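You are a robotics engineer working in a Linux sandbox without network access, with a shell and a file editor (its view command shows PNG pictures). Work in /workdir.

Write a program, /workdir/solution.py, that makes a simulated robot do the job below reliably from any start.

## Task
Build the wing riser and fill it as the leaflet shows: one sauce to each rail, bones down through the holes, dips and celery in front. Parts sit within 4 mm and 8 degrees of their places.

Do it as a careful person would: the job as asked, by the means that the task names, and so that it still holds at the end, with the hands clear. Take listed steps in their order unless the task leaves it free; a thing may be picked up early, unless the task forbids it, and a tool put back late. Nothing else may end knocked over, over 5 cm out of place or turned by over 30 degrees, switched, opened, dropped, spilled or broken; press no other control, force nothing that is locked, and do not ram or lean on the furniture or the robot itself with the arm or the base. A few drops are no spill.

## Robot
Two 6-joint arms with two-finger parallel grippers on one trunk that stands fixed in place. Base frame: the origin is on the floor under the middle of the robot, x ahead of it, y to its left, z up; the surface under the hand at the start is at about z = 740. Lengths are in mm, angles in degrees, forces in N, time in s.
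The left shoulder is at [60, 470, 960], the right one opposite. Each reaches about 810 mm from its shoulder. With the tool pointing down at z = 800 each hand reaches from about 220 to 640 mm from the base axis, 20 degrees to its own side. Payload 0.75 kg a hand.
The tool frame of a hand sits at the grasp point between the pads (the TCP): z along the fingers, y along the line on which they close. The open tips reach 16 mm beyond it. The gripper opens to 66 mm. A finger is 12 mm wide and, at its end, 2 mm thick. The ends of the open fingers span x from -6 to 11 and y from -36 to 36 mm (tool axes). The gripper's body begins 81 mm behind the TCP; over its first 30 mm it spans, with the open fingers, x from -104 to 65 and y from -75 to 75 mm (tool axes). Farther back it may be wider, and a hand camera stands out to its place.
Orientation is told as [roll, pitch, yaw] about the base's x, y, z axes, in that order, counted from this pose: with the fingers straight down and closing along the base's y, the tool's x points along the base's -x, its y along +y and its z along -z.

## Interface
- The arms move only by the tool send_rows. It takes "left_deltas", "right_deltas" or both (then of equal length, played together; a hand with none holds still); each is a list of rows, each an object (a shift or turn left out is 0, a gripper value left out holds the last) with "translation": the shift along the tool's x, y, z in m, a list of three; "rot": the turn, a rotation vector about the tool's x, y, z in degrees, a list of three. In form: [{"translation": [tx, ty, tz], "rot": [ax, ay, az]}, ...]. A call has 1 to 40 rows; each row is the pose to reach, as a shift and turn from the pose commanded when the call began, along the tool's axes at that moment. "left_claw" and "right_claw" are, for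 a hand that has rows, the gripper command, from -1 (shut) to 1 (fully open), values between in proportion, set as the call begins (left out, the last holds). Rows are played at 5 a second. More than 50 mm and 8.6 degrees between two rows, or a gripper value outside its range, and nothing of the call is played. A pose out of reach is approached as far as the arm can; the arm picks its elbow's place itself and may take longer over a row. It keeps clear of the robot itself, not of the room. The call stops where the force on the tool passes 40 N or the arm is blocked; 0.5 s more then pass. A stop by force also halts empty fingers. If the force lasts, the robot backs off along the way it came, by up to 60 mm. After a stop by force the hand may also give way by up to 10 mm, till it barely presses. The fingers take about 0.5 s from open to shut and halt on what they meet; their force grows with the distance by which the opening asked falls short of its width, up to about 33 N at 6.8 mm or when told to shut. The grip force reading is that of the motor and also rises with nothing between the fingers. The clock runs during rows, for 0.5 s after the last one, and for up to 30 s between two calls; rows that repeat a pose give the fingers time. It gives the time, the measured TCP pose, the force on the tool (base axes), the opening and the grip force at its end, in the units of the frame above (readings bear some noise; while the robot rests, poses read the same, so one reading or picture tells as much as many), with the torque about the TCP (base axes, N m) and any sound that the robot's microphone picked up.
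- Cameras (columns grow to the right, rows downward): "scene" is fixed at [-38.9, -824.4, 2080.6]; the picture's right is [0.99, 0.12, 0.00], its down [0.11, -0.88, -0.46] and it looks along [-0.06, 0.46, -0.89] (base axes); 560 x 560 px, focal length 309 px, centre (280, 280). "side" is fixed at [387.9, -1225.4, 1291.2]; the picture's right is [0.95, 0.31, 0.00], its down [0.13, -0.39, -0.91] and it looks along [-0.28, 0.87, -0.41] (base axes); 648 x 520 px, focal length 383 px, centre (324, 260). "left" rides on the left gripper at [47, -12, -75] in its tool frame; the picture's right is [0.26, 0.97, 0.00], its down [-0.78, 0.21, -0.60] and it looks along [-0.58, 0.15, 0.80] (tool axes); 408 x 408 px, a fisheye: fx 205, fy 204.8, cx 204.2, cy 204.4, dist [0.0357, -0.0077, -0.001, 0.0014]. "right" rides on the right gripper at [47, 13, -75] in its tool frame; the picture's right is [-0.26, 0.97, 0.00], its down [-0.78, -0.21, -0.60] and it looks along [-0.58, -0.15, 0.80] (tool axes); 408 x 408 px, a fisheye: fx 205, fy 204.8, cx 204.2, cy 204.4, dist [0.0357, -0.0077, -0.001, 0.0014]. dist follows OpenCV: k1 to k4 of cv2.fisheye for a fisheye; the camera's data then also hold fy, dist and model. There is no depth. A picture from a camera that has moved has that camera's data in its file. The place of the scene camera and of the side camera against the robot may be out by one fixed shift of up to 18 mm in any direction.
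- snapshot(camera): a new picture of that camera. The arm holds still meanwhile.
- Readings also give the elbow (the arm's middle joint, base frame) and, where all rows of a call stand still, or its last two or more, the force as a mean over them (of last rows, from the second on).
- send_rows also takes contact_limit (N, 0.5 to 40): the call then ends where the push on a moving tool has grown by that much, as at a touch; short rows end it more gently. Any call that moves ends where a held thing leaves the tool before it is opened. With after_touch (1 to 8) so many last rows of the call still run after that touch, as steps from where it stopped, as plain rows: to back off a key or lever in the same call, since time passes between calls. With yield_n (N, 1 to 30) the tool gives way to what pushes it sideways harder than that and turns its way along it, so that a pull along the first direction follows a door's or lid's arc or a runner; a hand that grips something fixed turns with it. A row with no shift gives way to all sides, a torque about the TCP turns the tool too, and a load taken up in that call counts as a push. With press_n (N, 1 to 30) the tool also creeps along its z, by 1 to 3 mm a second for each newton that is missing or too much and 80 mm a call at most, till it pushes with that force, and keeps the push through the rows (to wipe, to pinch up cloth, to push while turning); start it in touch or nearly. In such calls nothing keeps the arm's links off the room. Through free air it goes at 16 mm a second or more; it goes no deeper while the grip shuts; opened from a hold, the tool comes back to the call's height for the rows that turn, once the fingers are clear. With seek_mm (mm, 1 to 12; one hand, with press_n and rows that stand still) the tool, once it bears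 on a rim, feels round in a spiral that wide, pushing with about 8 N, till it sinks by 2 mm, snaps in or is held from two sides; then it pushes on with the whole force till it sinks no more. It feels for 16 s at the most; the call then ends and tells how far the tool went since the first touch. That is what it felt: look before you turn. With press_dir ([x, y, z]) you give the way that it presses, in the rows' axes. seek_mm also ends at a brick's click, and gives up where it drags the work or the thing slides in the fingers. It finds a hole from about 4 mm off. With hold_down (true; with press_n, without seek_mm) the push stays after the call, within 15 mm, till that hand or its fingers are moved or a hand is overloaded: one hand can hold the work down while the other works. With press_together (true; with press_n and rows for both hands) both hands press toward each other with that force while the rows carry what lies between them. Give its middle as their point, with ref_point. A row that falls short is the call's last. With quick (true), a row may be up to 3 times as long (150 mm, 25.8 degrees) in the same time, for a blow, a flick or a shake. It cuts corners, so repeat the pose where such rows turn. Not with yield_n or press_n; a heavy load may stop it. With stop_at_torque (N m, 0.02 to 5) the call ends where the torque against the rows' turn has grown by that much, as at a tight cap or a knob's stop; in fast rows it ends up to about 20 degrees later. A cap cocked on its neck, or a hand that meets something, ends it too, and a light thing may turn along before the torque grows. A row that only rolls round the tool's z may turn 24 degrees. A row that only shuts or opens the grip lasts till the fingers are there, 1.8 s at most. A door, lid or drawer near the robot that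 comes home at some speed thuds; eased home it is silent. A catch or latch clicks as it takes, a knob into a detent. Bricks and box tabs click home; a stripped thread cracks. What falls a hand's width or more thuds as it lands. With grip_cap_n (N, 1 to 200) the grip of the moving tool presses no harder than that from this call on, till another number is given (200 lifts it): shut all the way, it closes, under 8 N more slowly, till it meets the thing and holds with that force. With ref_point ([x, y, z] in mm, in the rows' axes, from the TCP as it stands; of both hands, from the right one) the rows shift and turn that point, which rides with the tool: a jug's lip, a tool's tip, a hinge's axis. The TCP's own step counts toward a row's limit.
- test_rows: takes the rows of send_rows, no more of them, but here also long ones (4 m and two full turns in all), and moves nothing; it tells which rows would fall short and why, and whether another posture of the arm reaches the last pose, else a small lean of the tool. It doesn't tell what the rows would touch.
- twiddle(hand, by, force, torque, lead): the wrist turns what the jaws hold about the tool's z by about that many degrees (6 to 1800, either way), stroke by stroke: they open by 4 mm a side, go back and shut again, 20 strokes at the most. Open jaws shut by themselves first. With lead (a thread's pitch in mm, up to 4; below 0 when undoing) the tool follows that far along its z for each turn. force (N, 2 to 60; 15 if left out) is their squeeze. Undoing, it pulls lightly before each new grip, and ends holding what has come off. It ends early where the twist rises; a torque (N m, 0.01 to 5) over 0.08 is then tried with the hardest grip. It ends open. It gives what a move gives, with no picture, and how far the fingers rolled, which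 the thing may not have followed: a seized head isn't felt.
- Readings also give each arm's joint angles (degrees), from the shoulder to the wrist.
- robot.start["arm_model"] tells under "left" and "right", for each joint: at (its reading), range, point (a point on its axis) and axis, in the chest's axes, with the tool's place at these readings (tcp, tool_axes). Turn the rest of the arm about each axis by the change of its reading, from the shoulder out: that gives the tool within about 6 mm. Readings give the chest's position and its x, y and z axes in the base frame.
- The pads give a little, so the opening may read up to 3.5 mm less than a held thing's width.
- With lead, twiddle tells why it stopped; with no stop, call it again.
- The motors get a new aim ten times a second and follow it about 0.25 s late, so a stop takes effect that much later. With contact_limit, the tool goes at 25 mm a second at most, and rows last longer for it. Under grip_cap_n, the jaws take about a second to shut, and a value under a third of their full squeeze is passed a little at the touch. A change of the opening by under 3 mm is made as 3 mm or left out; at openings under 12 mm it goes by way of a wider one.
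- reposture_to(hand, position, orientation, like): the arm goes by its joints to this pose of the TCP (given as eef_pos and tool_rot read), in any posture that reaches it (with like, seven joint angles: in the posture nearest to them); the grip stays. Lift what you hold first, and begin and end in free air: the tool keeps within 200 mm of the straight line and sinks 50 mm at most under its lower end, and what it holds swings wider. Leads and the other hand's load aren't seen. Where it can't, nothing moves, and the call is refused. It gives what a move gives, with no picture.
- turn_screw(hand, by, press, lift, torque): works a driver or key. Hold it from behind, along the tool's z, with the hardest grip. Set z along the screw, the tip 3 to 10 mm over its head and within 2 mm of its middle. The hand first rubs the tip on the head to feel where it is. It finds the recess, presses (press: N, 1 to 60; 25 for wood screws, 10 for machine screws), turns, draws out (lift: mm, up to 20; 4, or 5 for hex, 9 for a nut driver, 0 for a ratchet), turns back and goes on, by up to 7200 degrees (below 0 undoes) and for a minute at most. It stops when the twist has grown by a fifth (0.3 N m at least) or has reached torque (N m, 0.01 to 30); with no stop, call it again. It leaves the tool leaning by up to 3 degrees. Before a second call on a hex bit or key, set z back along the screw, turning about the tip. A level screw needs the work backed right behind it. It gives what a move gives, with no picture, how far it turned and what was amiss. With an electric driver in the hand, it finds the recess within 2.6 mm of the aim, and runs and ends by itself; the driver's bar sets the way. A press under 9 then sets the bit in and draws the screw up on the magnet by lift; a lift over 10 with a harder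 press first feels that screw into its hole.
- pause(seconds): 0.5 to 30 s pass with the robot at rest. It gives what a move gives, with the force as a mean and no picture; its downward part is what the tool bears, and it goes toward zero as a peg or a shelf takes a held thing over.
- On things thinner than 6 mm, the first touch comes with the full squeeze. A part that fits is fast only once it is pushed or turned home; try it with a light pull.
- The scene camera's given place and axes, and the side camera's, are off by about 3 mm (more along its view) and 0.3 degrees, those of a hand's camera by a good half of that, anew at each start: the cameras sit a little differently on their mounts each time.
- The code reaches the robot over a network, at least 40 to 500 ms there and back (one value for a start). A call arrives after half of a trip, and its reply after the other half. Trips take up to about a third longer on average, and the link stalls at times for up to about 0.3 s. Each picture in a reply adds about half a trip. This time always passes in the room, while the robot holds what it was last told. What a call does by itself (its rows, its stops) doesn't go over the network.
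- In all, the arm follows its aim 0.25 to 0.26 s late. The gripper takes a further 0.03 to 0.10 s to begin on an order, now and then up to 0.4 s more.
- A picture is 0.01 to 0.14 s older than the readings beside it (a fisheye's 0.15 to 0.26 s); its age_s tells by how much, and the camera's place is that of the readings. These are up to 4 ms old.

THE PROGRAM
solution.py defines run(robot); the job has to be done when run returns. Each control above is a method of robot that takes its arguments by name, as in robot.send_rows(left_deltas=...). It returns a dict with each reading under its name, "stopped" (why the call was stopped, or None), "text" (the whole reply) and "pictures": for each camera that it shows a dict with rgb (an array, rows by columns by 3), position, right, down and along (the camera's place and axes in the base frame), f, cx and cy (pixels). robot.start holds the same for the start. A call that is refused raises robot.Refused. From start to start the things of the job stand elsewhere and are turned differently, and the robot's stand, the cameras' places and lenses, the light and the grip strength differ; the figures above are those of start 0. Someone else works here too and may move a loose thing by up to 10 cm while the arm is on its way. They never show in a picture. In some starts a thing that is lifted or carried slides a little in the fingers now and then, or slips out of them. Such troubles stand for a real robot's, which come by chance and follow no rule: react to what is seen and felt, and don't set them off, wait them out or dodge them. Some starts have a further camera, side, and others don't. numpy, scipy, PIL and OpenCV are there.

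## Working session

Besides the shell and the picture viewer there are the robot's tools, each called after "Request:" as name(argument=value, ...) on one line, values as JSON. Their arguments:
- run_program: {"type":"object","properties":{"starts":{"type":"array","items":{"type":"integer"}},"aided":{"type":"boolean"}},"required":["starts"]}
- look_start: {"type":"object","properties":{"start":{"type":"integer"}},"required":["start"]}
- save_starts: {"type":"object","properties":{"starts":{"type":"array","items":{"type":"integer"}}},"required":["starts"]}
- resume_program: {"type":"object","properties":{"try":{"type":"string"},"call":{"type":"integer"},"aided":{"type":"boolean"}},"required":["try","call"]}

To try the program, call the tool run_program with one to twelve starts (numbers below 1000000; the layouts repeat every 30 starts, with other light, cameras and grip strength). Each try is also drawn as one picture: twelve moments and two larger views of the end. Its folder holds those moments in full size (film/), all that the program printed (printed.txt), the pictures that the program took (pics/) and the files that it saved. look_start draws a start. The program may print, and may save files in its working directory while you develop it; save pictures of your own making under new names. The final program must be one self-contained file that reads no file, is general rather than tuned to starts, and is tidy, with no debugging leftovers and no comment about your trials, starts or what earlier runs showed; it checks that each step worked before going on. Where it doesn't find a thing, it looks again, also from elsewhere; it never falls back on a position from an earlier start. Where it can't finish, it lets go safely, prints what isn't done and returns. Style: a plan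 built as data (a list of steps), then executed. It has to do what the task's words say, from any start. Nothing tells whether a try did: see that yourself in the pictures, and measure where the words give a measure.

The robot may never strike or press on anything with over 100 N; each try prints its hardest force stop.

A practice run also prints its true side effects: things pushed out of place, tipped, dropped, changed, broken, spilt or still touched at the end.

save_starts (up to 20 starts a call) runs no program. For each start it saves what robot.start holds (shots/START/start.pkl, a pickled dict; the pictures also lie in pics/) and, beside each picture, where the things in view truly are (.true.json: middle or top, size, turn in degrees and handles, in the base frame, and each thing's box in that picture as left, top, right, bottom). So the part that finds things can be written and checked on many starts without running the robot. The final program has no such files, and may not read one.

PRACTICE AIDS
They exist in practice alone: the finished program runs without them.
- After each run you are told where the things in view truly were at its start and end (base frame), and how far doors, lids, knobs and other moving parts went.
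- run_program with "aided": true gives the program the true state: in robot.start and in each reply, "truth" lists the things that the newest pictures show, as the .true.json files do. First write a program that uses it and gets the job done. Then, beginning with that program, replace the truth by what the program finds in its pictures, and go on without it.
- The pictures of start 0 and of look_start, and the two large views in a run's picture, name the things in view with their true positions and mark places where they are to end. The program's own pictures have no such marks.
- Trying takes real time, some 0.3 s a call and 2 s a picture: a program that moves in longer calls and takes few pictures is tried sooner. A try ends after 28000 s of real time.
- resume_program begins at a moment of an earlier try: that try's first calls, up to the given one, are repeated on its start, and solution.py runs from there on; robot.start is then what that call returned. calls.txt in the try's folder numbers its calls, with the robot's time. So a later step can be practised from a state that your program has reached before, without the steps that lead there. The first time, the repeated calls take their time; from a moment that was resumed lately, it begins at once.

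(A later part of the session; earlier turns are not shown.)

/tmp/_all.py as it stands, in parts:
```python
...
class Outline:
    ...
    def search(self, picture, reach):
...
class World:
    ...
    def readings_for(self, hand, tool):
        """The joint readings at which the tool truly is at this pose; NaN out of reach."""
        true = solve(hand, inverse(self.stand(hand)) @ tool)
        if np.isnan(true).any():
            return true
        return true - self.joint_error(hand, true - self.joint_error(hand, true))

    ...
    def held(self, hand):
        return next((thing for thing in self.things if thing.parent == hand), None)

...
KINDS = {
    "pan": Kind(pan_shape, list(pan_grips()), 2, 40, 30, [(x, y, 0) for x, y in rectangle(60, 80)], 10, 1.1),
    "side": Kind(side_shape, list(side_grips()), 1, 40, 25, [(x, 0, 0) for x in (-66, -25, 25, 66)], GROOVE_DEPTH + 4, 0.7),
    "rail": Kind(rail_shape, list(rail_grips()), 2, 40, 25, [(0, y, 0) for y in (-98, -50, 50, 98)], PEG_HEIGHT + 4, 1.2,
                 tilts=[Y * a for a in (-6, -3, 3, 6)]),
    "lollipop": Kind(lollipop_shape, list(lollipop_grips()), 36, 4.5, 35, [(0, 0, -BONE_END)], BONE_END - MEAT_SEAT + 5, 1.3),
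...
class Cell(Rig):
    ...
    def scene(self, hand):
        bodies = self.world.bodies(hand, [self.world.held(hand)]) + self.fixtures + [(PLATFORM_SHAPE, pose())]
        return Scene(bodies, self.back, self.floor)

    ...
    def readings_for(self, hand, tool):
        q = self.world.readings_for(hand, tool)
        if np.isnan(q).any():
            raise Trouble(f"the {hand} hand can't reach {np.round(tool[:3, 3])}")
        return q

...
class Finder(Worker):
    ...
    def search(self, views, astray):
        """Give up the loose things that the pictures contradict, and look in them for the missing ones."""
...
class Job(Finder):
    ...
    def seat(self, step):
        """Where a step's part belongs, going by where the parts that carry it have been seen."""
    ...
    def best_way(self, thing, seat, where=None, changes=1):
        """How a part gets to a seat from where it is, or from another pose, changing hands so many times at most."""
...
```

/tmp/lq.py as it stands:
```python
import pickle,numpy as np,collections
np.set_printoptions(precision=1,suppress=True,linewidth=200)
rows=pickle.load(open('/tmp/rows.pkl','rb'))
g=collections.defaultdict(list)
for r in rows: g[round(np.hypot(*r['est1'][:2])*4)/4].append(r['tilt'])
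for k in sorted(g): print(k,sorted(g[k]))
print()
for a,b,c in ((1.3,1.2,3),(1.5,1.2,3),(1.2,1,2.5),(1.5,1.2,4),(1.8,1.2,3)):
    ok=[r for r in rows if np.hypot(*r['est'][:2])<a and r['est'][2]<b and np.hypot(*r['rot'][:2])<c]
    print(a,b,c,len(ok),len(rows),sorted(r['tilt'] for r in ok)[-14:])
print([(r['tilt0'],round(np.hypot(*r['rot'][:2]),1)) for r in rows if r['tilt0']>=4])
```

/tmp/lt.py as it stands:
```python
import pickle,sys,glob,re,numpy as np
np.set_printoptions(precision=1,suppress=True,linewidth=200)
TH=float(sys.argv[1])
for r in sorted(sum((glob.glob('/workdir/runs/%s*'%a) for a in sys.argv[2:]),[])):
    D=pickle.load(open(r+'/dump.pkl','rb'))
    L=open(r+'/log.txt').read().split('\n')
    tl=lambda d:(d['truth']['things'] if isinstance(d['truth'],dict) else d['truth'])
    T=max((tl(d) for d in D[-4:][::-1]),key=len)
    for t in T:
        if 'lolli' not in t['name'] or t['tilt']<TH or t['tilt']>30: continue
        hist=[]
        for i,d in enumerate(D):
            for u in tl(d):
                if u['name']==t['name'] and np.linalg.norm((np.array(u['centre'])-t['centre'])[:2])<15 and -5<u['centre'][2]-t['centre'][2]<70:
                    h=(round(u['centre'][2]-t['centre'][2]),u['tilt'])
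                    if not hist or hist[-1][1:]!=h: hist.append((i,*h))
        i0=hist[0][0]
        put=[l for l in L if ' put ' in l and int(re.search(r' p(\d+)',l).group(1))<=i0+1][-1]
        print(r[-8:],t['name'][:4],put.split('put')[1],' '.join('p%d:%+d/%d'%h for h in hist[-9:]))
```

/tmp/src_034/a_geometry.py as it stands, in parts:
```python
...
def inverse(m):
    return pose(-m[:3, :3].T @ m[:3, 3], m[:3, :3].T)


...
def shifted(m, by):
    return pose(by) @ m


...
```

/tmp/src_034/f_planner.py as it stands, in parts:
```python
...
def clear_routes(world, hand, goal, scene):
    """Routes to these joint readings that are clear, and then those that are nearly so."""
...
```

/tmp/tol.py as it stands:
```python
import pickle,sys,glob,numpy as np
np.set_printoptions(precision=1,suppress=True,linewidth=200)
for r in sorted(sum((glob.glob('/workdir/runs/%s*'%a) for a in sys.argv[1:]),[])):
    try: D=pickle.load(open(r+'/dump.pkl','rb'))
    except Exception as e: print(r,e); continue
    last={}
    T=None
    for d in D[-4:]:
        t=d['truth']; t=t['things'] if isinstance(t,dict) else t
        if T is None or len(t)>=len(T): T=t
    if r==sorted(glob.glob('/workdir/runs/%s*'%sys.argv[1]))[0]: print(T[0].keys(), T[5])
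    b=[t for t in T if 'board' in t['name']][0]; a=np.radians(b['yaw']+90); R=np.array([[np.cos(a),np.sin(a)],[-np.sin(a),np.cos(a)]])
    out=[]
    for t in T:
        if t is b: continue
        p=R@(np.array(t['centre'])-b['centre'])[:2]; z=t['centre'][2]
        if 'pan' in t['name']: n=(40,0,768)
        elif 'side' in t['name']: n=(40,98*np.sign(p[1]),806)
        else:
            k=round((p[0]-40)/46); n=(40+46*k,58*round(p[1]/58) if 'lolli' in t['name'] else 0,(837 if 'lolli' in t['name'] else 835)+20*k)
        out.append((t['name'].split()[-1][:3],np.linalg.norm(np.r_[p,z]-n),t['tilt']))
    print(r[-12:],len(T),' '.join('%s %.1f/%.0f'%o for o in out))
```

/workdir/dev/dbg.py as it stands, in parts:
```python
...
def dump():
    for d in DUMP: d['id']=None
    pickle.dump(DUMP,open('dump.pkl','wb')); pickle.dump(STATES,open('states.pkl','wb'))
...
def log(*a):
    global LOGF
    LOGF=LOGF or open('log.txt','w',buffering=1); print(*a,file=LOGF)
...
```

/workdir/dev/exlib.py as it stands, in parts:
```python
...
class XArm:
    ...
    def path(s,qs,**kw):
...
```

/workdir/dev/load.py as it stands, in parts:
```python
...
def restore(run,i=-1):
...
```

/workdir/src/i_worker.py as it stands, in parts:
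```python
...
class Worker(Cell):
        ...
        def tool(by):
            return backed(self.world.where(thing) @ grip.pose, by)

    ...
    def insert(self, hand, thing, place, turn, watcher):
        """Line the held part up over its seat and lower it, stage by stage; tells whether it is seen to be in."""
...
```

Request:
run_program(starts=[285,286,226,183,287,197], aided=true)

```text
start 285: the program ran to its end; ended at 1495 s after 1036 calls; force stops 0; side effects: none; picture: runs/037_start285/film.png
truly, at the start (base frame, mm): wing riser board middle [522.0, 117.0, 752.0], turned -89.0 degrees; drip pan middle [472.0, 367.0, 752.0], turned -89.0 degrees; stepped side middle [474.0, 526.0, 802.0], turned -89.0 degrees; stepped side middle [475.0, 482.0, 802.0], turned -89.0 degrees; wing rail middle [577.0, 415.0, 757.0], turned -89.0 degrees; buffalo chicken lollipop middle [557.0, -141.0, 760.0], turned -89.0 degrees; buffalo chicken lollipop middle [658.0, -199.0, 760.0], turned -89.0 degrees; buffalo chicken lollipop middle [456.0, -83.0, 760.0], turned -89.0 degrees; wing rail middle [632.0, 416.0, 757.0], turned -89.0 degrees; barbecue chicken lollipop middle [656.0, -79.0, 760.0], turned -89.0 degrees; barbecue chicken lollipop middle [457.0, -143.0, 760.0], turned -89.0 degrees; barbecue chicken lollipop middle [558.0, -201.0, 760.0], turned -89.0 degrees; wing rail middle [688.0, 416.0, 757.0], turned -89.0 degrees; lemon chicken lollipop middle [458.0, -203.0, 760.0], turned -89.0 degrees; lemon chicken lollipop middle [556.0, -81.0, 760.0], turned -89.0 degrees; lemon chicken lollipop middle [657.0, -139.0, 760.0], turned -89.0 degrees
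truly, at the end (base frame, mm): wing riser board middle [522.0, 116.0, 752.0], turned -89.0 degrees; drip pan middle [561.0, 117.0, 768.0], turned 92.0 degrees; stepped side middle [564.0, 19.0, 806.0], turned -89.0 degrees; stepped side middle [560.0, 215.0, 806.0], turned -89.0 degrees; wing rail middle [517.0, 116.0, 815.0], turned 91.0 degrees; buffalo chicken lollipop middle [517.0, 116.0, 817.0], turned -1.0 degrees; buffalo chicken lollipop middle [517.0, 174.0, 817.0], turned -174.0 degrees; buffalo chicken lollipop middle [518.0, 58.0, 817.0], turned -71.0 degrees; wing rail middle [563.0, 117.0, 835.0], turned -89.0 degrees; barbecue chicken lollipop middle [563.0, 174.0, 837.0], turned 155.0 degrees; barbecue chicken lollipop middle [564.0, 59.0, 837.0], turned -52.0 degrees; barbecue chicken lollipop middle [565.0, 117.0, 837.0], turned 0.0 degrees; wing rail middle [609.0, 117.0, 855.0], turned -89.0 degrees; lemon chicken lollipop middle [611.0, 59.0, 857.0], turned -55.0 degrees; lemon chicken lollipop middle [609.0, 118.0, 857.0], turned 136.0 degrees; lemon chicken lollipop middle [608.0, 175.0, 857.0], turned 109.0 degrees
The wing riser is built and filled.
c1036 p402 t1495 cpu204 []

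start 286: the program ran to its end; ended at 1470 s after 956 calls; force stops 0; side effects: none; picture: runs/037_start286/film.png
truly, at the start (base frame, mm): wing riser board middle [532.0, 116.0, 752.0], turned -90.0 degrees; drip pan middle [468.0, 370.0, 752.0], turned -91.0 degrees; stepped side middle [475.0, 529.0, 802.0], turned -91.0 degrees; stepped side middle [474.0, 485.0, 802.0], turned -91.0 degrees; wing rail middle [574.0, 415.0, 757.0], turned -91.0 degrees; buffalo chicken lollipop middle [550.0, -149.0, 760.0], turned -94.0 degrees; buffalo chicken lollipop middle [646.0, -216.0, 760.0], turned -94.0 degrees; buffalo chicken lollipop middle [454.0, -83.0, 760.0], turned -94.0 degrees; wing rail middle [630.0, 414.0, 757.0], turned -91.0 degrees; barbecue chicken lollipop middle [654.0, -96.0, 760.0], turned -94.0 degrees; barbecue chicken lollipop middle [450.0, -142.0, 760.0], turned -94.0 degrees; barbecue chicken lollipop middle [546.0, -209.0, 760.0], turned -94.0 degrees; wing rail middle [686.0, 413.0, 757.0], turned -91.0 degrees; lemon chicken lollipop middle [446.0, -202.0, 760.0], turned -94.0 degrees; lemon chicken lollipop middle [554.0, -89.0, 760.0], turned -94.0 degrees; lemon chicken lollipop middle [650.0, -156.0, 760.0], turned -94.0 degrees
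truly, at the end (base frame, mm): wing riser board middle [532.0, 116.0, 752.0], turned -90.0 degrees; drip pan middle [571.0, 116.0, 768.0], turned 90.0 degrees; stepped side middle [572.0, 17.0, 806.0], turned -90.0 degrees; stepped side middle [572.0, 213.0, 806.0], turned -90.0 degrees; wing rail middle [527.0, 114.0, 815.0], turned 90.0 degrees; buffalo chicken lollipop middle [527.0, 114.0, 817.0], turned -2.0 degrees; buffalo chicken lollipop middle [527.0, 173.0, 817.0], turned 177.0 degrees; buffalo chicken lollipop middle [528.0, 57.0, 817.0], turned -80.0 degrees; wing rail middle [573.0, 114.0, 835.0], turned -90.0 degrees; barbecue chicken lollipop middle [573.0, 172.0, 837.0], turned 5.0 degrees; barbecue chicken lollipop middle [573.0, 57.0, 837.0], turned -55.0 degrees; barbecue chicken lollipop middle [573.0, 114.0, 837.0], turned -176.0 degrees; wing rail middle [619.0, 115.0, 855.0], turned -90.0 degrees; lemon chicken lollipop middle [620.0, 57.0, 857.0], turned -57.0 degrees; lemon chicken lollipop middle [620.0, 115.0, 857.0], turned 147.0 degrees; lemon chicken lollipop middle [619.0, 173.0, 857.0], turned 114.0 degrees
The wing riser is built and filled.
c956 p352 t1470 cpu189 []

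start 226: the program ran to its end; ended at 318 s after 405 calls; force stops 0; side effects: none; picture: runs/037_start226/film.png
truly, at the start (base frame, mm): wing riser board middle [532.0, 116.0, 752.0], turned -90.0 degrees; drip pan middle [468.0, 370.0, 752.0], turned -91.0 degrees; stepped side middle [475.0, 529.0, 802.0], turned -91.0 degrees; stepped side middle [474.0, 485.0, 802.0], turned -91.0 degrees; wing rail middle [574.0, 415.0, 757.0], turned -91.0 degrees; buffalo chicken lollipop middle [550.0, -149.0, 760.0], turned -94.0 degrees; buffalo chicken lollipop middle [646.0, -216.0, 760.0], turned -94.0 degrees; buffalo chicken lollipop middle [454.0, -83.0, 760.0], turned -94.0 degrees; wing rail middle [630.0, 414.0, 757.0], turned -91.0 degrees; barbecue chicken lollipop middle [654.0, -96.0, 760.0], turned -94.0 degrees; barbecue chicken lollipop middle [450.0, -142.0, 760.0], turned -94.0 degrees; barbecue chicken lollipop middle [546.0, -209.0, 760.0], turned -94.0 degrees; wing rail middle [686.0, 413.0, 757.0], turned -91.0 degrees; lemon chicken lollipop middle [446.0, -202.0, 760.0], turned -94.0 degrees; lemon chicken lollipop middle [554.0, -89.0, 760.0], turned -94.0 degrees; lemon chicken lollipop middle [650.0, -156.0, 760.0], turned -94.0 degrees
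truly, at the end (base frame, mm): wing riser board middle [532.0, 116.0, 752.0], turned -90.0 degrees; drip pan middle [571.0, 115.0, 768.0], turned 90.0 degrees; stepped side middle [477.0, 528.0, 802.0], turned -91.0 degrees; stepped side middle [474.0, 485.0, 802.0], turned -91.0 degrees; wing rail middle [574.0, 415.0, 757.0], turned -91.0 degrees; buffalo chicken lollipop middle [541.0, -182.0, 760.0], turned -93.0 degrees; buffalo chicken lollipop middle [637.0, -247.0, 760.0], turned -93.0 degrees; buffalo chicken lollipop middle [444.0, -117.0, 760.0], turned -93.0 degrees; wing rail middle [630.0, 414.0, 757.0], turned -91.0 degrees; barbecue chicken lollipop middle [643.0, -128.0, 760.0], turned -93.0 degrees; barbecue chicken lollipop middle [441.0, -176.0, 760.0], turned -93.0 degrees; barbecue chicken lollipop middle [537.0, -241.0, 760.0], turned -93.0 degrees; wing rail middle [686.0, 413.0, 757.0], turned -91.0 degrees; lemon chicken lollipop middle [437.0, -236.0, 760.0], turned -93.0 degrees; lemon chicken lollipop middle [544.0, -122.0, 760.0], turned -93.0 degrees; lemon chicken lollipop middle [640.0, -188.0, 760.0], turned -93.0 degrees
Stopped: no clear way for the left hand.
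Not done: side, side, rail, rail, rail, yellow lollipop, yellow lollipop, yellow lollipop, brown lollipop, brown lollipop, brown lollipop, red lollipop, red lollipop, red lollipop.
c405 p61 t318 cpu100 ['6:no clear way for the left hand', '6:no clear way for the left hand', '6:no clear way for the left hand', '6:no clear way for the left hand', '6:no clear way for the left hand', '6:no clear way for the left hand', '6:no clear way for the left hand']

start 183: the program ran to its end; ended at 1269 s after 923 calls; force stops 0; side effects: none; picture: runs/037_start183/film.png
truly, at the start (base frame, mm): wing riser board middle [516.0, -4.0, 752.0], turned -90.0 degrees; drip pan middle [415.0, 268.0, 752.0], turned -90.0 degrees; stepped side middle [419.0, 427.0, 802.0], turned -90.0 degrees; stepped side middle [419.0, 383.0, 802.0], turned -90.0 degrees; wing rail middle [520.0, 315.0, 757.0], turned -90.0 degrees; buffalo chicken lollipop middle [505.0, -251.0, 760.0], turned -91.0 degrees; buffalo chicken lollipop middle [603.0, -313.0, 760.0], turned -91.0 degrees; buffalo chicken lollipop middle [406.0, -189.0, 760.0], turned -91.0 degrees; wing rail middle [576.0, 315.0, 757.0], turned -90.0 degrees; barbecue chicken lollipop middle [606.0, -193.0, 760.0], turned -91.0 degrees; barbecue chicken lollipop middle [404.0, -248.0, 760.0], turned -91.0 degrees; barbecue chicken lollipop middle [503.0, -311.0, 760.0], turned -91.0 degrees; wing rail middle [632.0, 315.0, 757.0], turned -90.0 degrees; lemon chicken lollipop middle [403.0, -308.0, 760.0], turned -91.0 degrees; lemon chicken lollipop middle [506.0, -191.0, 760.0], turned -91.0 degrees; lemon chicken lollipop middle [604.0, -253.0, 760.0], turned -91.0 degrees
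truly, at the end (base frame, mm): wing riser board middle [517.0, -4.0, 752.0], turned -90.0 degrees; drip pan middle [556.0, -5.0, 768.0], turned 90.0 degrees; stepped side middle [556.0, -102.0, 806.0], turned -91.0 degrees; stepped side middle [558.0, 94.0, 806.0], turned -90.0 degrees; wing rail middle [512.0, -5.0, 815.0], turned 90.0 degrees; buffalo chicken lollipop middle [512.0, -4.0, 817.0], turned -88.0 degrees; buffalo chicken lollipop middle [512.0, 54.0, 817.0], turned -37.0 degrees; buffalo chicken lollipop middle [511.0, -62.0, 817.0], turned -92.0 degrees; wing rail middle [557.0, -5.0, 835.0], turned -91.0 degrees; barbecue chicken lollipop middle [558.0, 53.0, 837.0], turned -13.0 degrees; barbecue chicken lollipop middle [558.0, -63.0, 837.0], turned -92.0 degrees; barbecue chicken lollipop middle [557.0, -5.0, 837.0], turned -90.0 degrees; wing rail middle [604.0, -5.0, 855.0], turned -90.0 degrees; lemon chicken lollipop middle [604.0, -63.0, 857.0], turned -92.0 degrees; lemon chicken lollipop middle [604.0, -5.0, 857.0], turned -93.0 degrees; lemon chicken lollipop middle [604.0, 53.0, 857.0], turned -10.0 degrees
The wing riser is built and filled.
c923 p368 t1269 cpu145 []

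start 287: the program ran to its end; ended at 1450 s after 1058 calls; force stops 0; side effects: none; picture: runs/037_start287/film.png
truly, at the start (base frame, mm): wing riser board middle [554.0, 56.0, 752.0], turned -88.0 degrees; drip pan middle [465.0, 318.0, 752.0], turned -90.0 degrees; stepped side middle [469.0, 477.0, 802.0], turned -90.0 degrees; stepped side middle [469.0, 433.0, 802.0], turned -90.0 degrees; wing rail middle [570.0, 365.0, 757.0], turned -90.0 degrees; buffalo chicken lollipop middle [542.0, -195.0, 760.0], turned -90.0 degrees; buffalo chicken lollipop middle [642.0, -254.0, 760.0], turned -90.0 degrees; buffalo chicken lollipop middle [441.0, -136.0, 760.0], turned -90.0 degrees; wing rail middle [626.0, 365.0, 757.0], turned -90.0 degrees; barbecue chicken lollipop middle [641.0, -134.0, 760.0], turned -90.0 degrees; barbecue chicken lollipop middle [441.0, -195.0, 760.0], turned -90.0 degrees; barbecue chicken lollipop middle [542.0, -255.0, 760.0], turned -90.0 degrees; wing rail middle [682.0, 365.0, 757.0], turned -90.0 degrees; lemon chicken lollipop middle [442.0, -255.0, 760.0], turned -90.0 degrees; lemon chicken lollipop middle [541.0, -135.0, 760.0], turned -90.0 degrees; lemon chicken lollipop middle [641.0, -194.0, 760.0], turned -90.0 degrees
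truly, at the end (base frame, mm): wing riser board middle [555.0, 57.0, 752.0], turned -88.0 degrees; drip pan middle [594.0, 58.0, 768.0], turned 93.0 degrees; stepped side middle [592.0, 156.0, 806.0], turned -88.0 degrees; stepped side middle [600.0, -39.0, 806.0], turned -88.0 degrees; wing rail middle [551.0, 57.0, 815.0], turned -88.0 degrees; buffalo chicken lollipop middle [551.0, 57.0, 817.0], turned -92.0 degrees; buffalo chicken lollipop middle [548.0, 115.0, 817.0], turned -34.0 degrees; buffalo chicken lollipop middle [553.0, -1.0, 817.0], turned -86.0 degrees; wing rail middle [642.0, 60.0, 855.0], turned -88.0 degrees; barbecue chicken lollipop middle [595.0, 117.0, 837.0], turned 144.0 degrees; barbecue chicken lollipop middle [598.0, 2.0, 837.0], turned -78.0 degrees; barbecue chicken lollipop middle [597.0, 60.0, 837.0], turned 138.0 degrees; wing rail middle [597.0, 59.0, 835.0], turned 92.0 degrees; lemon chicken lollipop middle [644.0, 2.0, 857.0], turned -30.0 degrees; lemon chicken lollipop middle [643.0, 59.0, 857.0], turned 134.0 degrees; lemon chicken lollipop middle [639.0, 118.0, 857.0], turned -12.0 degrees
The wing riser is built and filled.
c1058 p419 t1450 cpu190 ["10:the left hand can't reach [592. 105. 868.]"]

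start 197: the program ran to its end; ended at 1332 s after 1060 calls; force stops 0; side effects: none; picture: runs/037_start197/film.png
truly, at the start (base frame, mm): wing riser board middle [554.0, 55.0, 752.0], turned -88.0 degrees; drip pan middle [465.0, 318.0, 752.0], turned -90.0 degrees; stepped side middle [469.0, 477.0, 802.0], turned -90.0 degrees; stepped side middle [469.0, 433.0, 802.0], turned -90.0 degrees; wing rail middle [570.0, 365.0, 757.0], turned -90.0 degrees; buffalo chicken lollipop middle [541.0, -195.0, 760.0], turned -90.0 degrees; buffalo chicken lollipop middle [642.0, -254.0, 760.0], turned -90.0 degrees; buffalo chicken lollipop middle [441.0, -136.0, 760.0], turned -90.0 degrees; wing rail middle [626.0, 365.0, 757.0], turned -90.0 degrees; barbecue chicken lollipop middle [641.0, -134.0, 760.0], turned -90.0 degrees; barbecue chicken lollipop middle [441.0, -195.0, 760.0], turned -90.0 degrees; barbecue chicken lollipop middle [542.0, -255.0, 760.0], turned -90.0 degrees; wing rail middle [682.0, 365.0, 757.0], turned -90.0 degrees; lemon chicken lollipop middle [442.0, -255.0, 760.0], turned -90.0 degrees; lemon chicken lollipop middle [541.0, -135.0, 760.0], turned -90.0 degrees; lemon chicken lollipop middle [641.0, -194.0, 760.0], turned -90.0 degrees
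truly, at the end (base frame, mm): wing riser board middle [554.0, 56.0, 752.0], turned -88.0 degrees; drip pan middle [594.0, 57.0, 768.0], turned 93.0 degrees; stepped side middle [590.0, 156.0, 806.0], turned -88.0 degrees; stepped side middle [598.0, -40.0, 806.0], turned -88.0 degrees; wing rail middle [549.0, 56.0, 815.0], turned -88.0 degrees; buffalo chicken lollipop middle [549.0, 57.0, 817.0], turned -76.0 degrees; buffalo chicken lollipop middle [547.0, 114.0, 817.0], turned 4.0 degrees; buffalo chicken lollipop middle [552.0, -1.0, 817.0], turned -86.0 degrees; wing rail middle [641.0, 60.0, 855.0], turned -88.0 degrees; barbecue chicken lollipop middle [593.0, 116.0, 837.0], turned 139.0 degrees; barbecue chicken lollipop middle [597.0, 1.0, 837.0], turned -79.0 degrees; barbecue chicken lollipop middle [595.0, 58.0, 837.0], turned 160.0 degrees; wing rail middle [595.0, 58.0, 835.0], turned -88.0 degrees; lemon chicken lollipop middle [643.0, 2.0, 857.0], turned -27.0 degrees; lemon chicken lollipop middle [640.0, 59.0, 857.0], turned 124.0 degrees; lemon chicken lollipop middle [639.0, 117.0, 857.0], turned 169.0 degrees
The wing riser is built and filled.
c1060 p409 t1332 cpu208 ["19:the left hand can't reach [489. -64. 933.]"]
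```

```bash
python3 /tmp/tol.py 037 | tail -6; python3 /tmp/lo.py 037; python3 /tmp/lq.py | head -20
```

```text
037_start183 16 pan 1.4/0 sid 1.0/0 sid 1.0/0 rai 1.4/0 lol 1.0/3 lol 1.0/1 lol 0.0/1 rai 1.0/0 lol 1.4/3 lol 1.4/9 lol 1.0/1 rai 1.4/0 lol 1.4/1 lol 1.4/3 lol 1.4/3
037_start197 16 pan 0.4/0 sid 0.9/0 sid 0.8/0 rai 1.0/0 lol 1.6/3 lol 1.0/2 lol 2.3/2 rai 1.5/0 lol 1.2/1 lol 1.9/4 lol 1.2/2 rai 1.2/0 lol 1.4/2 lol 0.1/5 lol 1.1/4
037_start226 16 pan 1.4/0 sid 328.1/0 sid 288.2/0 rai 309.0/0 lol 59.5/85 lol 100.0/85 lol 19.7/85 rai 313.9/0 lol 119.5/85 lol 18.5/85 lol 58.7/85 rai 320.3/0 lol 17.7/85 lol 60.1/85 lol 100.4/85
037_start285 16 pan 1.0/0 sid 0.4/0 sid 0.4/0 rai 1.0/0 lol 1.0/2 lol 2.0/5 lol 1.0/1 rai 1.1/0 lol 2.1/8 lol 1.0/3 lol 3.0/12 rai 1.1/0 lol 2.1/3 lol 1.1/4 lol 1.1/3
037_start286 16 pan 1.0/0 sid 1.0/0 sid 1.0/0 rai 2.2/0 lol 2.2/1 lol 1.4/1 lol 2.2/4 rai 2.2/0 lol 2.2/2 lol 1.4/4 lol 2.2/3 rai 1.4/0 lol 2.2/2 lol 2.2/2 lol 1.4/1
037_start287 16 pan 1.1/0 sid 0.6/0 sid 1.7/0 rai 2.0/0 lol 2.0/4 lol 1.0/1 lol 2.0/1 rai 1.1/0 lol 2.1/1 lol 1.9/4 lol 2.6/1 rai 2.1/0 lol 1.0/1 lol 2.3/2 lol 0.1/4
27
true z
   -1 3 mean 1.0 >=8: 0
   0 22 mean 1.8 >=8: 0
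   1 2 mean 2.0 >=8: 0
true xy
   0.0 13 mean 1.3 >=8: 0
   1.0 10 mean 2.6 >=8: 0
   1.5 4 mean 1.0 >=8: 0
est xy
   0.0 7 mean 1.6 >=8: 0
   0.5 16 mean 1.8 >=8: 0
   1.0 4 mean 2.0 >=8: 0
est z
   -2 1 mean 1.0 >=8: 0
   -1 9 mean 1.7 >=8: 0
   0 16 mean 1.9 >=8: 0
   1 1 mean 1.0 >=8: 0
0.0 [1]
0.25 [1, 1, 1, 3]
0.5 [1, 1, 1, 1, 1, 2, 3, 3, 4]
0.75 [0, 1, 1, 1, 2, 2]
1.0 [1, 2, 2]
1.25 [1, 3, 5]
1.5 [2]

1.3 1.2 3 27 27 [1, 1, 2, 2, 2, 2, 2, 2, 3, 3, 3, 3, 4, 5]
1.5 1.2 3 27 27 [1, 1, 2, 2, 2, 2, 2, 2, 3, 3, 3, 3, 4, 5]
1.2 1 2.5 27 27 [1, 1, 2, 2, 2, 2, 2, 2, 3, 3, 3, 3, 4, 5]
1.5 1.2 4 27 27 [1, 1, 2, 2, 2, 2, 2, 2, 3, 3, 3, 3, 4, 5]
1.8 1.2 3 27 27 [1, 1, 2, 2, 2, 2, 2, 2, 3, 3, 3, 3, 4, 5]
[(4, np.float64(1.1))]
```

```bash
cd /workdir && sed 's/  */ /g' runs/037_start226/log.txt | cut -c1-170 | sed -n 8,45p; python3 /tmp/lt.py 6 037; sed -n '/^def clear_routes/,$p' src/f_planner.py
```

```text
#4 c116 p29 t151 cpu32 STEP 5 pan None
 c116 p29 t151 pick l cost 1.2 lean 30 at [-62.5 7.7 21.4] w3.0
 c126 p32 t162 took w2.4 f30.4 local [ 0. -0.2 0. -0.2 0. -0.5]
 #5 c129 p33 t164 put l cost 0.0 tilt 0
 c139 p37 t182 over w off [-0.5 1. 11.8] rot [-0.2 0.2 0.1] w2.4 F[1. 0. 0.]
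 c142 p39 t185 over w off [ 0.2 -0.4 9. ] rot [-0. -0.1 0.1] w2.4 F[1. 0. 0.]
 c145 p41 t187 DOWN w off [-0. -1.3 0. ] rot [-0.5 0.1 -0.1] w2.4 F[-2. 1. 3.]
 c152 p43 t195 free off [-0.2 -2.9 -1.7] rot [-0.2 -0.2 0.6] w19.5 F[ 4. -2. -1.]
#6 c152 p43 t195 cpu37 STEP 6 side None
 c152 p43 t195 pick l cost 2.0 lean 37 at [-57.5 0. 46.5] w9.0
 c156 p44 t202 caught up side
 c159 p45 t205 caught up side
 c164 p46 t210 took w8.1 f30.5 local [ 0. -0. 0. -0. -0. 0.2]
 #7 c167 p47 t212 put l cost 0.0 tilt 0
 TEXT 168 test_rows left hand would fall short: row 29 (row 29: joint 2 at its end (1 is at the shoulder); short by 58.0 mm and 253.0 degrees; another posture of the arm 
 TEXT 169 test_rows left hand would fall short: row 30 (row 30: joint 2 at its end (1 is at the shoulder); short by 61.0 mm and 253.0 degrees; another posture of the arm 
 TEXT 170 test_rows left hand would fall short: row 32 (row 32: joint 2 at its end (1 is at the shoulder); short by 59.0 mm and 253.0 degrees; another posture of the arm 
 TEXT 171 test_rows left hand would fall short: row 35 (row 35: joint 2 at its end (1 is at the shoulder); short by 26.0 mm and 191.0 degrees; another posture of the arm 
 TEXT 172 test_rows left hand would fall short: row 34 (row 34: joint 2 at its end (1 is at the shoulder); short by 44.0 mm and 254.0 degrees; another posture of the arm 
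 TEXT 173 test_rows left hand would fall short: row 36 (row 36: joint 2 at its end (1 is at the shoulder); short by 55.0 mm and 253.0 degrees; another posture of the arm 
 TEXT 174 test_rows left hand would fall short: row 35 (row 35: joint 2 at its end (1 is at the shoulder); short by 56.0 mm and 254.0 degrees; another posture of the arm 
 TEXT 175 test_rows left hand would fall short: row 30 (row 30: joint 2 at its end (1 is at the shoulder); short by 60.0 mm and 291.0 degrees; another posture of the arm 
 TEXT 176 test_rows left hand would fall short: row 32 (row 32: joint 2 at its end (1 is at the shoulder); short by 61.0 mm and 297.0 degrees; another posture of the arm 
 TEXT 177 test_rows left hand would fall short: row 35 (row 35: joint 2 at its end (1 is at the shoulder); short by 56.0 mm and 270.0 degrees; another posture of the arm 
 TEXT 178 test_rows left hand would fall short: row 35 (row 35: joint 2 at its end (1 is at the shoulder); short by 53.0 mm and 263.0 degrees; another posture of the arm 
 TEXT 179 test_rows left hand would fall short: row 31 (row 31: joint 2 at its end (1 is at the shoulder); short by 61.0 mm and 277.0 degrees; another posture of the arm 
 TEXT 182 test_rows left hand would fall short: row 29 (row 29: joint 2 at its end (1 is at the shoulder); short by 58.0 mm and 254.0 degrees; another posture of the arm 
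 TEXT 183 test_rows left hand would fall short: row 30 (row 30: joint 2 at its end (1 is at the shoulder); short by 61.0 mm and 253.0 degrees; another posture of the arm 
 TEXT 184 test_rows left hand would fall short: row 32 (row 32: joint 2 at its end (1 is at the shoulder); short by 59.0 mm and 254.0 degrees; another posture of the arm 
 TEXT 185 test_rows left hand would fall short: row 35 (row 35: joint 2 at its end (1 is at the shoulder); short by 26.0 mm and 191.0 degrees; another posture of the arm 
 TEXT 186 test_rows left hand would fall short: row 35 (row 35: joint 2 at its end (1 is at the shoulder); short by 45.0 mm and 254.0 degrees; another posture of the arm 
 TEXT 187 test_rows left hand would fall short: row 36 (row 36: joint 2 at its end (1 is at the shoulder); short by 55.0 mm and 254.0 degrees; another posture of the arm 
 TEXT 188 test_rows left hand would fall short: row 35 (row 35: joint 2 at its end (1 is at the shoulder); short by 56.0 mm and 254.0 degrees; another posture of the arm 
 TEXT 189 test_rows left hand would fall short: row 30 (row 30: joint 2 at its end (1 is at the shoulder); short by 60.0 mm and 291.0 degrees; another posture of the arm 
 TEXT 190 test_rows left hand would fall short: row 32 (row 32: joint 2 at its end (1 is at the shoulder); short by 61.0 mm and 297.0 degrees; another posture of the arm 
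 TEXT 191 test_rows left hand would fall short: row 35 (row 35: joint 2 at its end (1 is at the shoulder); short by 56.0 mm and 270.0 degrees; another posture of the arm 
 TEXT 192 test_rows left hand would fall short: row 35 (row 35: joint 2 at its end (1 is at the shoulder); short by 53.0 mm and 263.0 degrees; another posture of the arm 
 TEXT 193 test_rows left hand would fall short: row 31 (row 31: joint 2 at its end (1 is at the shoulder); short by 61.0 mm and 277.0 degrees; another posture of the arm 
start183 barb  r cost 0.0 tilt 0 p276:+26/1 p278:+18/0 p280:+5/0 p282:+2/1 p284:+1/10 p285:+0/10 p286:+1/9 p288:+0/8 p290:+0/9
start285 barb  l cost 0.0 tilt 0 p301:+26/0 p302:+16/1 p304:+5/2 p306:+2/1 p308:+2/2 p310:+1/2 p312:+1/3 p314:+1/4 p316:+0/8
start285 barb  l cost 0.0 tilt 0 p260:+6/4 p261:+5/4 p262:+2/5 p264:+2/4 p266:+1/5 p268:+2/4 p270:+1/4 p272:+1/5 p280:+0/12
def clear_routes(world, hand, goal, scene):
    """Routes to these joint readings that are clear, and then those that are nearly so."""
    load, start, nearly = world.held(hand), world.joints[hand], []
    level = level_routes(world, hand, start, goal) if load and load.kind in CARRIED_LEVEL else ()
    for route in itertools.chain(level, joint_routes(start, goal)):
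        lack = route_clearance(world, hand, route, scene)
        if lack <= 0:
            yield route[1:]
        elif lack < 8:
            nearly.append((lack, route[1:]))
    yield from (route for _, route in sorted(nearly, key=lambda entry: entry[0]))
```

```bash
cd /workdir && sed -n '/^def strain/,/^class Scene/p;/^def joint_routes/,/^def clear_routes/p' src/f_planner.py; sed -n '1,30p' src/f_planner.py; sed -n '/^def solve/,/^def /p' src/a_geometry.py; grep -m2 TEXT runs/037_start226/log.txt; grep -h -c "test_rows" runs/03[147]*/log.txt | tr '\n' ' '; python3 - <<'E'
import sys; sys.path.insert(0,'/workdir/dev')
from load import *
job=restore('037_start226',7); W=job.world; t=W.held('left'); step=job.todo[0]; seat=job.seat(step)
way=job.best_way(t,seat); kind=KINDS['side']
g=job.readings_for('left',shifted(seat@way.turn,Z*(kind.entry+14))@inverse(t.local))
print(W.joints['left'],g)
for r in itertools.islice(clear_routes(W,'left',g,job.scene('left')),3): print(np.array(r).round())
E
```

```text
def strain(world, hand, tools, slack=0.0):
    """How hard the arm finds these tool poses; it is least exact when nearly stretched."""
    true = solve(hand, inverse(world.stand(hand)) @ tools)
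    q = true - world.errors[hand][OFFSET]
    least = np.minimum(q, true)
    return 6 * pressure(least[..., 2], 42, 25, slack) + sum(pressure(*bound, slack) for bound in [
        (q[..., 1], 60, 68.5), (q[..., 2], 140, 160), (least[..., 4], 28, 10), (q[..., 4], 105, 120),
        (np.abs(q[..., 3]), 120, 165), (np.abs(q[..., 5]), 140, 165)])


class Scene:
def joint_routes(start, goal):
    up = np.array([0, -1.0, 0, 0, 0, 0])
    yield [start, goal]
    for a, b in [(4, 4), (0, 8), (8, 0), (8, 8), (14, 14), (4, 22), (22, 4), (22, 22), (32, 32)]:
        yield [start, start + a * up, goal + b * up, goal]
    for a in (0, 8, 20):
        yield [start, start + a * up, np.r_[goal[:3], start[3:]] + a * up, goal + a * up, goal]
        yield [start, start + a * up, np.r_[start[:3], goal[3:]] + a * up, goal + a * up, goal]
        yield [start, start + a * up, *[np.r_[q[0], REST[1:3], q[3:]] for q in (start, goal)], goal + a * up, goal]
    for aside in np.random.default_rng(0).standard_normal((60, 2, 6)) * [12, 10, 12, 8, 8, 8] + [-6, -14, 6, 0, 0, 0]:
        yield [start, *np.clip([start, goal] + aside, COMMAND_LOW + 5, COMMAND_HIGH - 5), goal]


def level_routes(world, hand, start, goal):
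    """Routes along which the tool turns about the vertical, either way round, and otherwise as little as it can."""
    first, last = [backed(world.tool(hand, q), HAND) for q in (start, goal)]
    yaw = wrap(bearing(last[:3, 1]) - bearing(first[:3, 1]))
    for turn, rise, inward in itertools.product((yaw, yaw - 360 * np.sign(yaw)), (15, 40, 70, 110, 150), (0, 70, 140)):
        end = turned(last, -Z * turn, last[:3, 3])
        middle = [shifted(blend(first, end, share), Z * rise - X * inward * np.sin(share * np.pi)) for share in np.linspace(0, 1, 13)]
        wrists = [turned(wrist, Z * turn * k / 12, wrist[:3, 3]) for k, wrist in enumerate(middle)]
        route = np.array([start] + [world.readings_for(hand, backed(wrist, -HAND)) for wrist in wrists] + [goal])
        if np.all((route[1:] > COMMAND_LOW) & (route[1:] < COMMAND_HIGH)) and np.abs(np.diff(route, axis=0)).max() < 45:
            yield list(route)


def clear_routes(world, hand, goal, scene):
# ---------------------------------------------------------------- reach and clearance

BACK_OFF = 45.0
REST = np.array([0, -5, 95, 0, 70, 0.0])
MEETING_PLACES = np.array([(x, y, z) for x in (380, 440, 490) for y in (0, -70, 70) for z in (930, 1000)], float)
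# Nearer than this, a part that slips may miss the counter.
OVER_COUNTER = 440.0


def pressure(value, easy, limit, slack=0.0):
    """0 up to the easy value, rising to 1 at the limit, infinite beyond it and its slack."""
    share = (value - easy) / (limit - easy)
    return np.where(share <= 1 + slack, np.maximum(share, 0) ** 2, np.inf)


def strain(world, hand, tools, slack=0.0):
    """How hard the arm finds these tool poses; it is least exact when nearly stretched."""
    true = solve(hand, inverse(world.stand(hand)) @ tools)
    q = true - world.errors[hand][OFFSET]
    least = np.minimum(q, true)
    return 6 * pressure(least[..., 2], 42, 25, slack) + sum(pressure(*bound, slack) for bound in [
        (q[..., 1], 60, 68.5), (q[..., 2], 140, 160), (least[..., 4], 28, 10), (q[..., 4], 105, 120),
        (np.abs(q[..., 3]), 120, 165), (np.abs(q[..., 5]), 140, 165)])


class Scene:
    """What a hand has to keep clear of: bodies, the counter, and the leaflet behind them."""

    def __init__(self, bodies, back=np.inf, floor=TABLE):
        self.bodies = [(shape, inverse(where), apply(where, shape.middle)) for shape, where in bodies]
def solve(hand, tools):
    """Joint angles for tool poses (..., 4, 4), with the wrist bent forward; NaN where out of reach."""
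    s = SIDE[hand]
    w = tools[..., :3, 3] - tools[..., :3, 2] * HAND - shoulder(hand)
    d = np.linalg.norm(w, axis=-1)
    waist = np.arctan2(w[..., 1], w[..., 0])
    with np.errstate(invalid="ignore"):
        line = np.arccos(w[..., 2] / d)
        upper = line - np.arccos((UPPER_ARM ** 2 + d * d - FOREARM ** 2) / (2 * UPPER_ARM * d))
        fore = line + np.arccos((FOREARM ** 2 + d * d - UPPER_ARM ** 2) / (2 * FOREARM * d))
    cw, sw, cf, sf = np.cos(waist), np.sin(waist), np.cos(fore), np.sin(fore)
    to_forearm = np.stack([np.stack([cf * cw, cf * sw, -sf], -1), np.stack([-sw, cw, 0 * sw], -1),
                           np.stack([sf * cw, sf * sw, cf], -1)], -2)
    m = to_forearm @ tools[..., :3, :3]
    upper = upper - UPPER_ARM_BEND * RAD
    return np.stack([s * waist, upper, fore - upper, s * np.arctan2(m[..., 1, 2], m[..., 0, 2]),
                     np.arccos(np.clip(m[..., 2, 2], -1, 1)), s * np.arctan2(m[..., 2, 1], -m[..., 2, 0])], -1) / RAD


  TEXT 168 test_rows left hand would fall short: row 29 (row 29: joint 2 at its end (1 is at the shoulder); short by 58.0 mm and 253.0 degrees; another posture of the arm reaches the last pose)
  TEXT 169 test_rows left hand would fall short: row 30 (row 30: joint 2 at its end (1 is at the shoulder); short by 61.0 mm and 253.0 degrees; another posture of the arm reaches the last pose)
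0 0 0 0 0 0 0 0 0 3 0 0 0 0 0 0 0 0 3 0 0 0 0 0 0 0 192 0 3 0 [-13.93   9.77 142.96 126.39  12.23  39.93] [  53.85   55.24   52.99  -36.81   53.92 -109.64]
[[ -14.   -4.  143.  126.   12.   40.]
 [  54.   41.   53.  -37.   54. -110.]
 [  54.   55.   53.  -37.   54. -110.]]
[[ -14.  -12.  143.  126.   12.   40.]
 [  54.   33.   53.  -37.   54. -110.]
 [  54.   55.   53.  -37.   54. -110.]]
[[ -14.  -22.  143.  126.   12.   40.]
 [  54.   23.   53.  -37.   54. -110.]
 [  54.   55.   53.  -37.   54. -110.]]
```

```bash
cd /workdir && sed -n '/^def route_clearance/,/^def joint_routes/p' src/f_planner.py; cat > /tmp/lh.py <<'E'
import pickle,sys,re,numpy as np
np.set_printoptions(precision=1,suppress=True,linewidth=200)
run,a,b=sys.argv[1],int(sys.argv[2]),int(sys.argv[3])
D=pickle.load(open('/workdir/runs/%s/dump.pkl'%run,'rb')); tl=lambda d:(d['truth']['things'] if isinstance(d['truth'],dict) else d['truth'])
for l in open('/workdir/runs/%s/log.txt'%run):
    m=re.search(r' p(\d+) ',l)
    if m and a<=int(m.group(1))<=b:
        p=int(m.group(1)); d=D[p-2]; tool=d['camera']@np.linalg.inv(d['mount']); T=tl(d)+tl(D[p-1]); x=''
        if 'off' in l:
            t=min((t for t in T if 'lolli' in t['name']),key=lambda t:np.linalg.norm(t['centre']-tool[:3,3]-(45*tool[:3,2] if 'free' in l else 0)+[0,0,22]))
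            r=min((t_ for t_ in T if 'rail' in t_['name']),key=lambda r:abs(r['centre'][0]-t['centre'][0])); x='| %s %s rail %s %s y%s'%(t['centre'],t['tilt'],r['centre'],r['yaw'],tool[:3,1])
        print(re.sub(' +',' ',l.strip())[:110],x.replace('.0',''))
E
python3 /tmp/lh.py 037_start183 274 292; python3 /tmp/lh.py 037_start285 250 318
```

```text
def route_clearance(world, hand, route, scene):
    """By how much a route through these joint readings lacks the clearance that it should have."""
    load, points = world.held(hand), hand_points(world.widths[hand])
    if load:
        points = np.vstack([points, apply(load.local, load.shape.cloud)])
    line = [route[0]]
    for q in route[1:]:
        line += list(np.linspace(line[-1], q, int(np.abs(q - line[-1]) @ LEVERS / 30) + 2)[1:])
    tools = [world.tool(hand, q) for q in line]
    lack = 0.0
    if load and load.kind in CARRIED_LEVEL:
        tilts = [angle((tool @ load.local)[:3, 2], Z) for tool in tools]
        if max(tilts) > max(tilts[0], tilts[-1]) + 10:
            lack = CARRIED_LEVEL[load.kind] * max(tilts)

    def room(k):
        return scene.clearance(np.vstack([apply(tools[k], points), apply(world.forearm(hand, line[k]), FOREARM_SHAPE.cloud)]), 20)

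    wanted = np.minimum.reduce([np.full(len(line), 20.0)] + [
        room(k) - 2 + 0.12 * np.array([np.linalg.norm(tool[:3, 3] - tools[k][:3, 3]) for tool in tools]) for k in (0, -1)])
    for k in range(1, len(line) - 1):
        if lack > 12:
            break
        lack = max(lack, wanted[k] - room(k))
    return lack


def joint_routes(start, goal):
c696 p274 t961 over w off [ 1.6 -0.2 49.9] rot [ 0. 0.3 -0.1] w31.5 F[-0. 0. 2.] | [559, -63, 887] 0 rail [557, -5, 835] -91 y[ 0.  1. -0.]
c699 p276 t964 DOWN w off [-0.3 0.3 39.5] rot [-0.1 -0.3 0.2] w31.5 F[2. 1. 2.] | [557, -63, 876] 0 rail [557, -5, 835] -91 y[ 0.  1. -0.]
c702 p278 t966 DOWN w off [-0.4 0. 26.2] rot [-0.4 -0.3 0.1] w31.5 F[-0. -1. 2.] | [557, -63, 863] 1 rail [557, -5, 835] -91 y[ 0.  1. -0.]
c705 p280 t969 DOWN w off [-1.1 1.1 18.3] rot [ 0.4 -0. 0. ] w31.5 F[1. 1. 1.] | [556, -62, 855] 0 rail [557, -5, 835] -91 y[ 0.  1. -0.]
c708 p282 t972 DOWN w off [0.2 0.7 5.7] rot [0.2 0.6 0.2] w31.5 F[-0. -1. 1.] | [557, -63, 842] 0 rail [557, -5, 835] -91 y[ 0.  1. -0.]
c711 p284 t974 DOWN w off [ 2. -0.5 1.4] rot [-0.2 -0.1 0.1] w31.5 F[0. 0. 3.] | [559, -63, 839] 1 rail [557, -5, 835] -91 y[ 0.  1. -0.]
c714 p286 t976 DOWN w off [-1. -0.3 -0.3] rot [ 0.2 -1.3 -0.1] w31.2 F[3. 4. 1.] | [558, -63, 837] 10 rail [557, -5, 835] -91 y[ 0.  1. -0.]
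c717 p288 t979 DOWN w off [-1.4 1.4 0.4] rot [ 0.2 -1.2 0.1] w31.2 F[-5. -5. 1.] | [558, -62, 838] 9 rail [557, -5, 835] -91 y[ 0.  1. -0.]
c720 p290 t981 DOWN w off [-0.8 0.7 -0.7] rot [ 0. -0.9 0.1] w31.2 F[-4. -4. 2.] | [558, -62, 837] 8 rail [557, -5, 835] -91 y[ 0.  1. -0.]
c727 p292 t990 free off [-1.8 -0.4 0.2] rot [ 1.2 -0.9 0.1] w52.1 F[ 4. 5. -2.] | [558, -63, 837] 9 rail [557, -5, 835] -91 y[ 0.  1. -0.]
#29 c727 p292 t990 cpu108 STEP 17 lollipop red 
c727 p292 t990 pick r cost 0.0 lean 13 at [-5.7 0. 1.9] w34.6 
c676 p252 t981 over w off [-0.9 -0.9 50.4] rot [-0.1 0.2 -0.1] w32.9 F[-2. 1. 0.] | [562, 117, 887] 5 rail [562, 118, 835] -89 y[ 0. -1.  0.]
c679 p254 t985 over w off [-0. -1.2 49.5] rot [ 0.2 -0.1 -0.4] w32.9 F[ 1. -1. 0.] | [563, 117, 886] 5 rail [562, 118, 835] -89 y[ 0. -1.  0.]
c682 p256 t987 DOWN w off [ 0.7 -0.8 38.3] rot [0.4 0.4 1. ] w32.9 F[-0. -1. 2.] | [563, 119, 875] 4 rail [562, 119, 835] -89 y[ 0. -1.  0.]
c685 p258 t990 DOWN w off [-0.3 -0.5 27.5] rot [-0. 0.5 0.2] w32.9 F[ 1. -1. 2.] | [562, 118, 864] 4 rail [562, 118, 835] -89 y[ 0. -1.  0.]
c688 p260 t993 DOWN w off [ 0.7 0.9 17.3] rot [0.8 0.1 0.6] w32.9 F[ 0. -0. 1.] | [563, 120, 854] 5 rail [562, 118, 835] -89 y[ 0. -1.  0.]
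c691 p262 t995 DOWN w off [1.2 0.9 6.1] rot [-0.3 0.3 1.1] w32.9 F[2. 0. 1.] | [564, 120, 843] 4 rail [562, 118, 835] -89 y[ 0.1 -1.   0. ]
c694 p264 t998 DOWN w off [2.2 0.1 2.1] rot [-0.4 -0.5 -0.1] w32.9 F[ 0. -1. 4.] | [565, 118, 839] 5 rail [562, 117, 835] -89 y[ 0. -1.  0.]
c697 p266 t1001 DOWN w off [1.7 0.3 1.8] rot [-1.1 -0.4 0.2] w32.9 F[ 4. -4. 2.] | [565, 119, 839] 4 rail [562, 118, 835] -89 y[ 0. -1.  0.]
c700 p268 t1003 DOWN w off [1.3 0.2 1.7] rot [-2.4 -0.4 0.3] w32.9 F[-5. 3. 5.] | [565, 118, 838] 5 rail [562, 117, 835] -89 y[ 0. -1.  0.]
c703 p270 t1006 DOWN w off [1.7 0.2 1.7] rot [-1.5 -0.2 0. ] w32.9 F[-5. 4. 2.] | [565, 118, 839] 4 rail [562, 117, 835] -89 y[ 0. -1.  0.]
c706 p272 t1008 DOWN w off [1.3 0.1 1.7] rot [-2.2 -0.1 0. ] w32.9 F[-5. 3. 2.] | [565, 118, 838] 4 rail [562, 118, 835] -89 y[ 0. -1.  0.]
c709 p274 t1010 DOWN w off [0.9 0.1 1.8] rot [-2.5 -0.2 0. ] w32.9 F[-5. 4. 2.] | [565, 118, 838] 5 rail [562, 118, 835] -89 y[ 0. -1.  0.]
c712 p276 t1012 DOWN w off [ 0.8 -0. 1.7] rot [-2.5 -0.1 -0.1] w32.9 F[-6. 3. 2.] | [565, 118, 838] 5 rail [562, 117, 835] -89 y[ 0.  -1.   0.1]
c715 p278 t1014 DOWN w off [ 0.8 -0.2 1.7] rot [-2.5 0.1 -0.1] w33.1 F[-6. 5. 3.] | [565, 117, 838] 5 rail [562, 117, 835] -89 y[ 0.  -1.   0.1]
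c718 p280 t1017 DOWN w off [ 0.9 -0.4 1.8] rot [-2.3 0.1 -0.1] w33.1 F[-6. 5. 3.] | [565, 117, 838] 5 rail [563, 117, 835] -89 y[ 0.  -1.   0.1]
c725 p282 t1027 free off [-2.5 0.5 -0.4] rot [-0.6 0.7 -0. ] w53.1 F[ 4. -3. 1.] | [565, 117, 837] 12 rail [563, 117, 835] -89 y[ 0.  -1.   0.1]
#29 c725 p282 t1027 cpu142 STEP 16 lollipop brown 
c725 p282 t1027 pick r cost 4.4 lean 40 at [-4.8 -0.8 -3.5] w34.6 
c739 p285 t1053 took w32.9 f5.1 local [ 0. 0.1 -0. -1.3 -0. 0.8] 
#30 c742 p286 t1055 over cost 3.4 at [-0. -3. 5.2] 
c757 p290 t1084 took w32.9 f5.4 local [ 0. 0.1 -0. -0.4 0. -0.5] 
c757 p290 t1084 let go at w33.1 [438.7 64.9 923.5] F[-0.2, -1.0, 0.2] 
#31 c764 p292 t1092 put l cost 0.0 tilt 0 
c775 p296 t1111 over w off [ 0.7 -0.8 51.8] rot [ 0.4 -0.3 0.3] w32.7 F[ 1. -1. 2.] | [563, 175, 889] 1 rail [563, 117, 835] -89 y[0.6 0.8 0. ]
c778 p298 t1115 over w off [ 0.3 -0.4 49.6] rot [ 0.1 0.1 -0.1] w32.7 F[ 0. -1. 2.] | [562, 175, 887] 0 rail [563, 117, 835] -89 y[0.6 0.8 0. ]
c781 p300 t1118 DOWN w off [-0.5 0.5 39. ] rot [-0.1 -0. 0.1] w32.7 F[ 0. -1. 2.] | [561, 176, 876] 0 rail [563, 117, 835] -89 y[0.6 0.8 0. ]
c784 p302 t1120 DOWN w off [-0.3 0.3 26.5] rot [ 0.9 -0.3 0.3] w32.7 F[ 0. -1. 1.] | [561, 176, 864] 0 rail [563, 117, 835] -89 y[0.6 0.8 0. ]
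c787 p304 t1122 DOWN w off [-0.7 0.9 15.8] rot [ 0.7 -0.3 0.3] w32.7 F[-5. 2. 0.] | [561, 176, 853] 1 rail [563, 117, 835] -89 y[0.6 0.8 0. ]
c790 p306 t1125 DOWN w off [0.1 0.6 4.7] rot [-1.9 -0.1 0. ] w32.7 F[-5. 3. 1.] | [562, 176, 842] 2 rail [563, 117, 835] -89 y[0.6 0.8 0. ]
c793 p308 t1127 DOWN w off [ 1.8 -0. 1.7] rot [-0. 0.2 0.2] w32.7 F[ 4. -2. 1.] | [564, 175, 839] 1 rail [563, 117, 835] -89 y[0.6 0.8 0. ]
c796 p310 t1130 DOWN w off [ 1.7 -0.5 1.3] rot [ 0.6 0.3 -0.3] w32.7 F[ 2. -1. 3.] | [564, 174, 839] 2 rail [563, 116, 835] -89 y[0.6 0.8 0. ]
c799 p312 t1132 DOWN w off [ 1.7 -0.5 1.4] rot [0.9 0.4 0. ] w32.7 F[-2. 2. 3.] | [564, 174, 838] 2 rail [563, 117, 835] -89 y[0.6 0.8 0. ]
c802 p314 t1134 DOWN w off [ 1.3 -0.3 1.2] rot [2. 0.3 0.1] w32.7 F[-5. 3. 3.] | [564, 174, 838] 3 rail [563, 117, 835] -89 y[0.6 0.8 0. ]
c805 p316 t1136 DOWN w off [ 0.8 -1. 0. ] rot [3.4 1.9 0.2] w32.7 F[-4. 1. 3.] | [564, 174, 838] 4 rail [563, 117, 835] -89 y[0.6 0.8 0. ]
c812 p318 t1146 free off [-1.5 -0.6 -0. ] rot [ 1.5 0.4 -0.1] w49.7 F[ 3. -2. -0.] | [563, 174, 837] 8 rail [563, 117, 835] -89 y[0.6 0.8 0. ]
#32 c812 p318 t1146 cpu155 STEP 17 lollipop red 
c812 p318 t1146 pick r cost 0.3 lean 17 at [-5.6 -1. 1.9] w34.6 
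```

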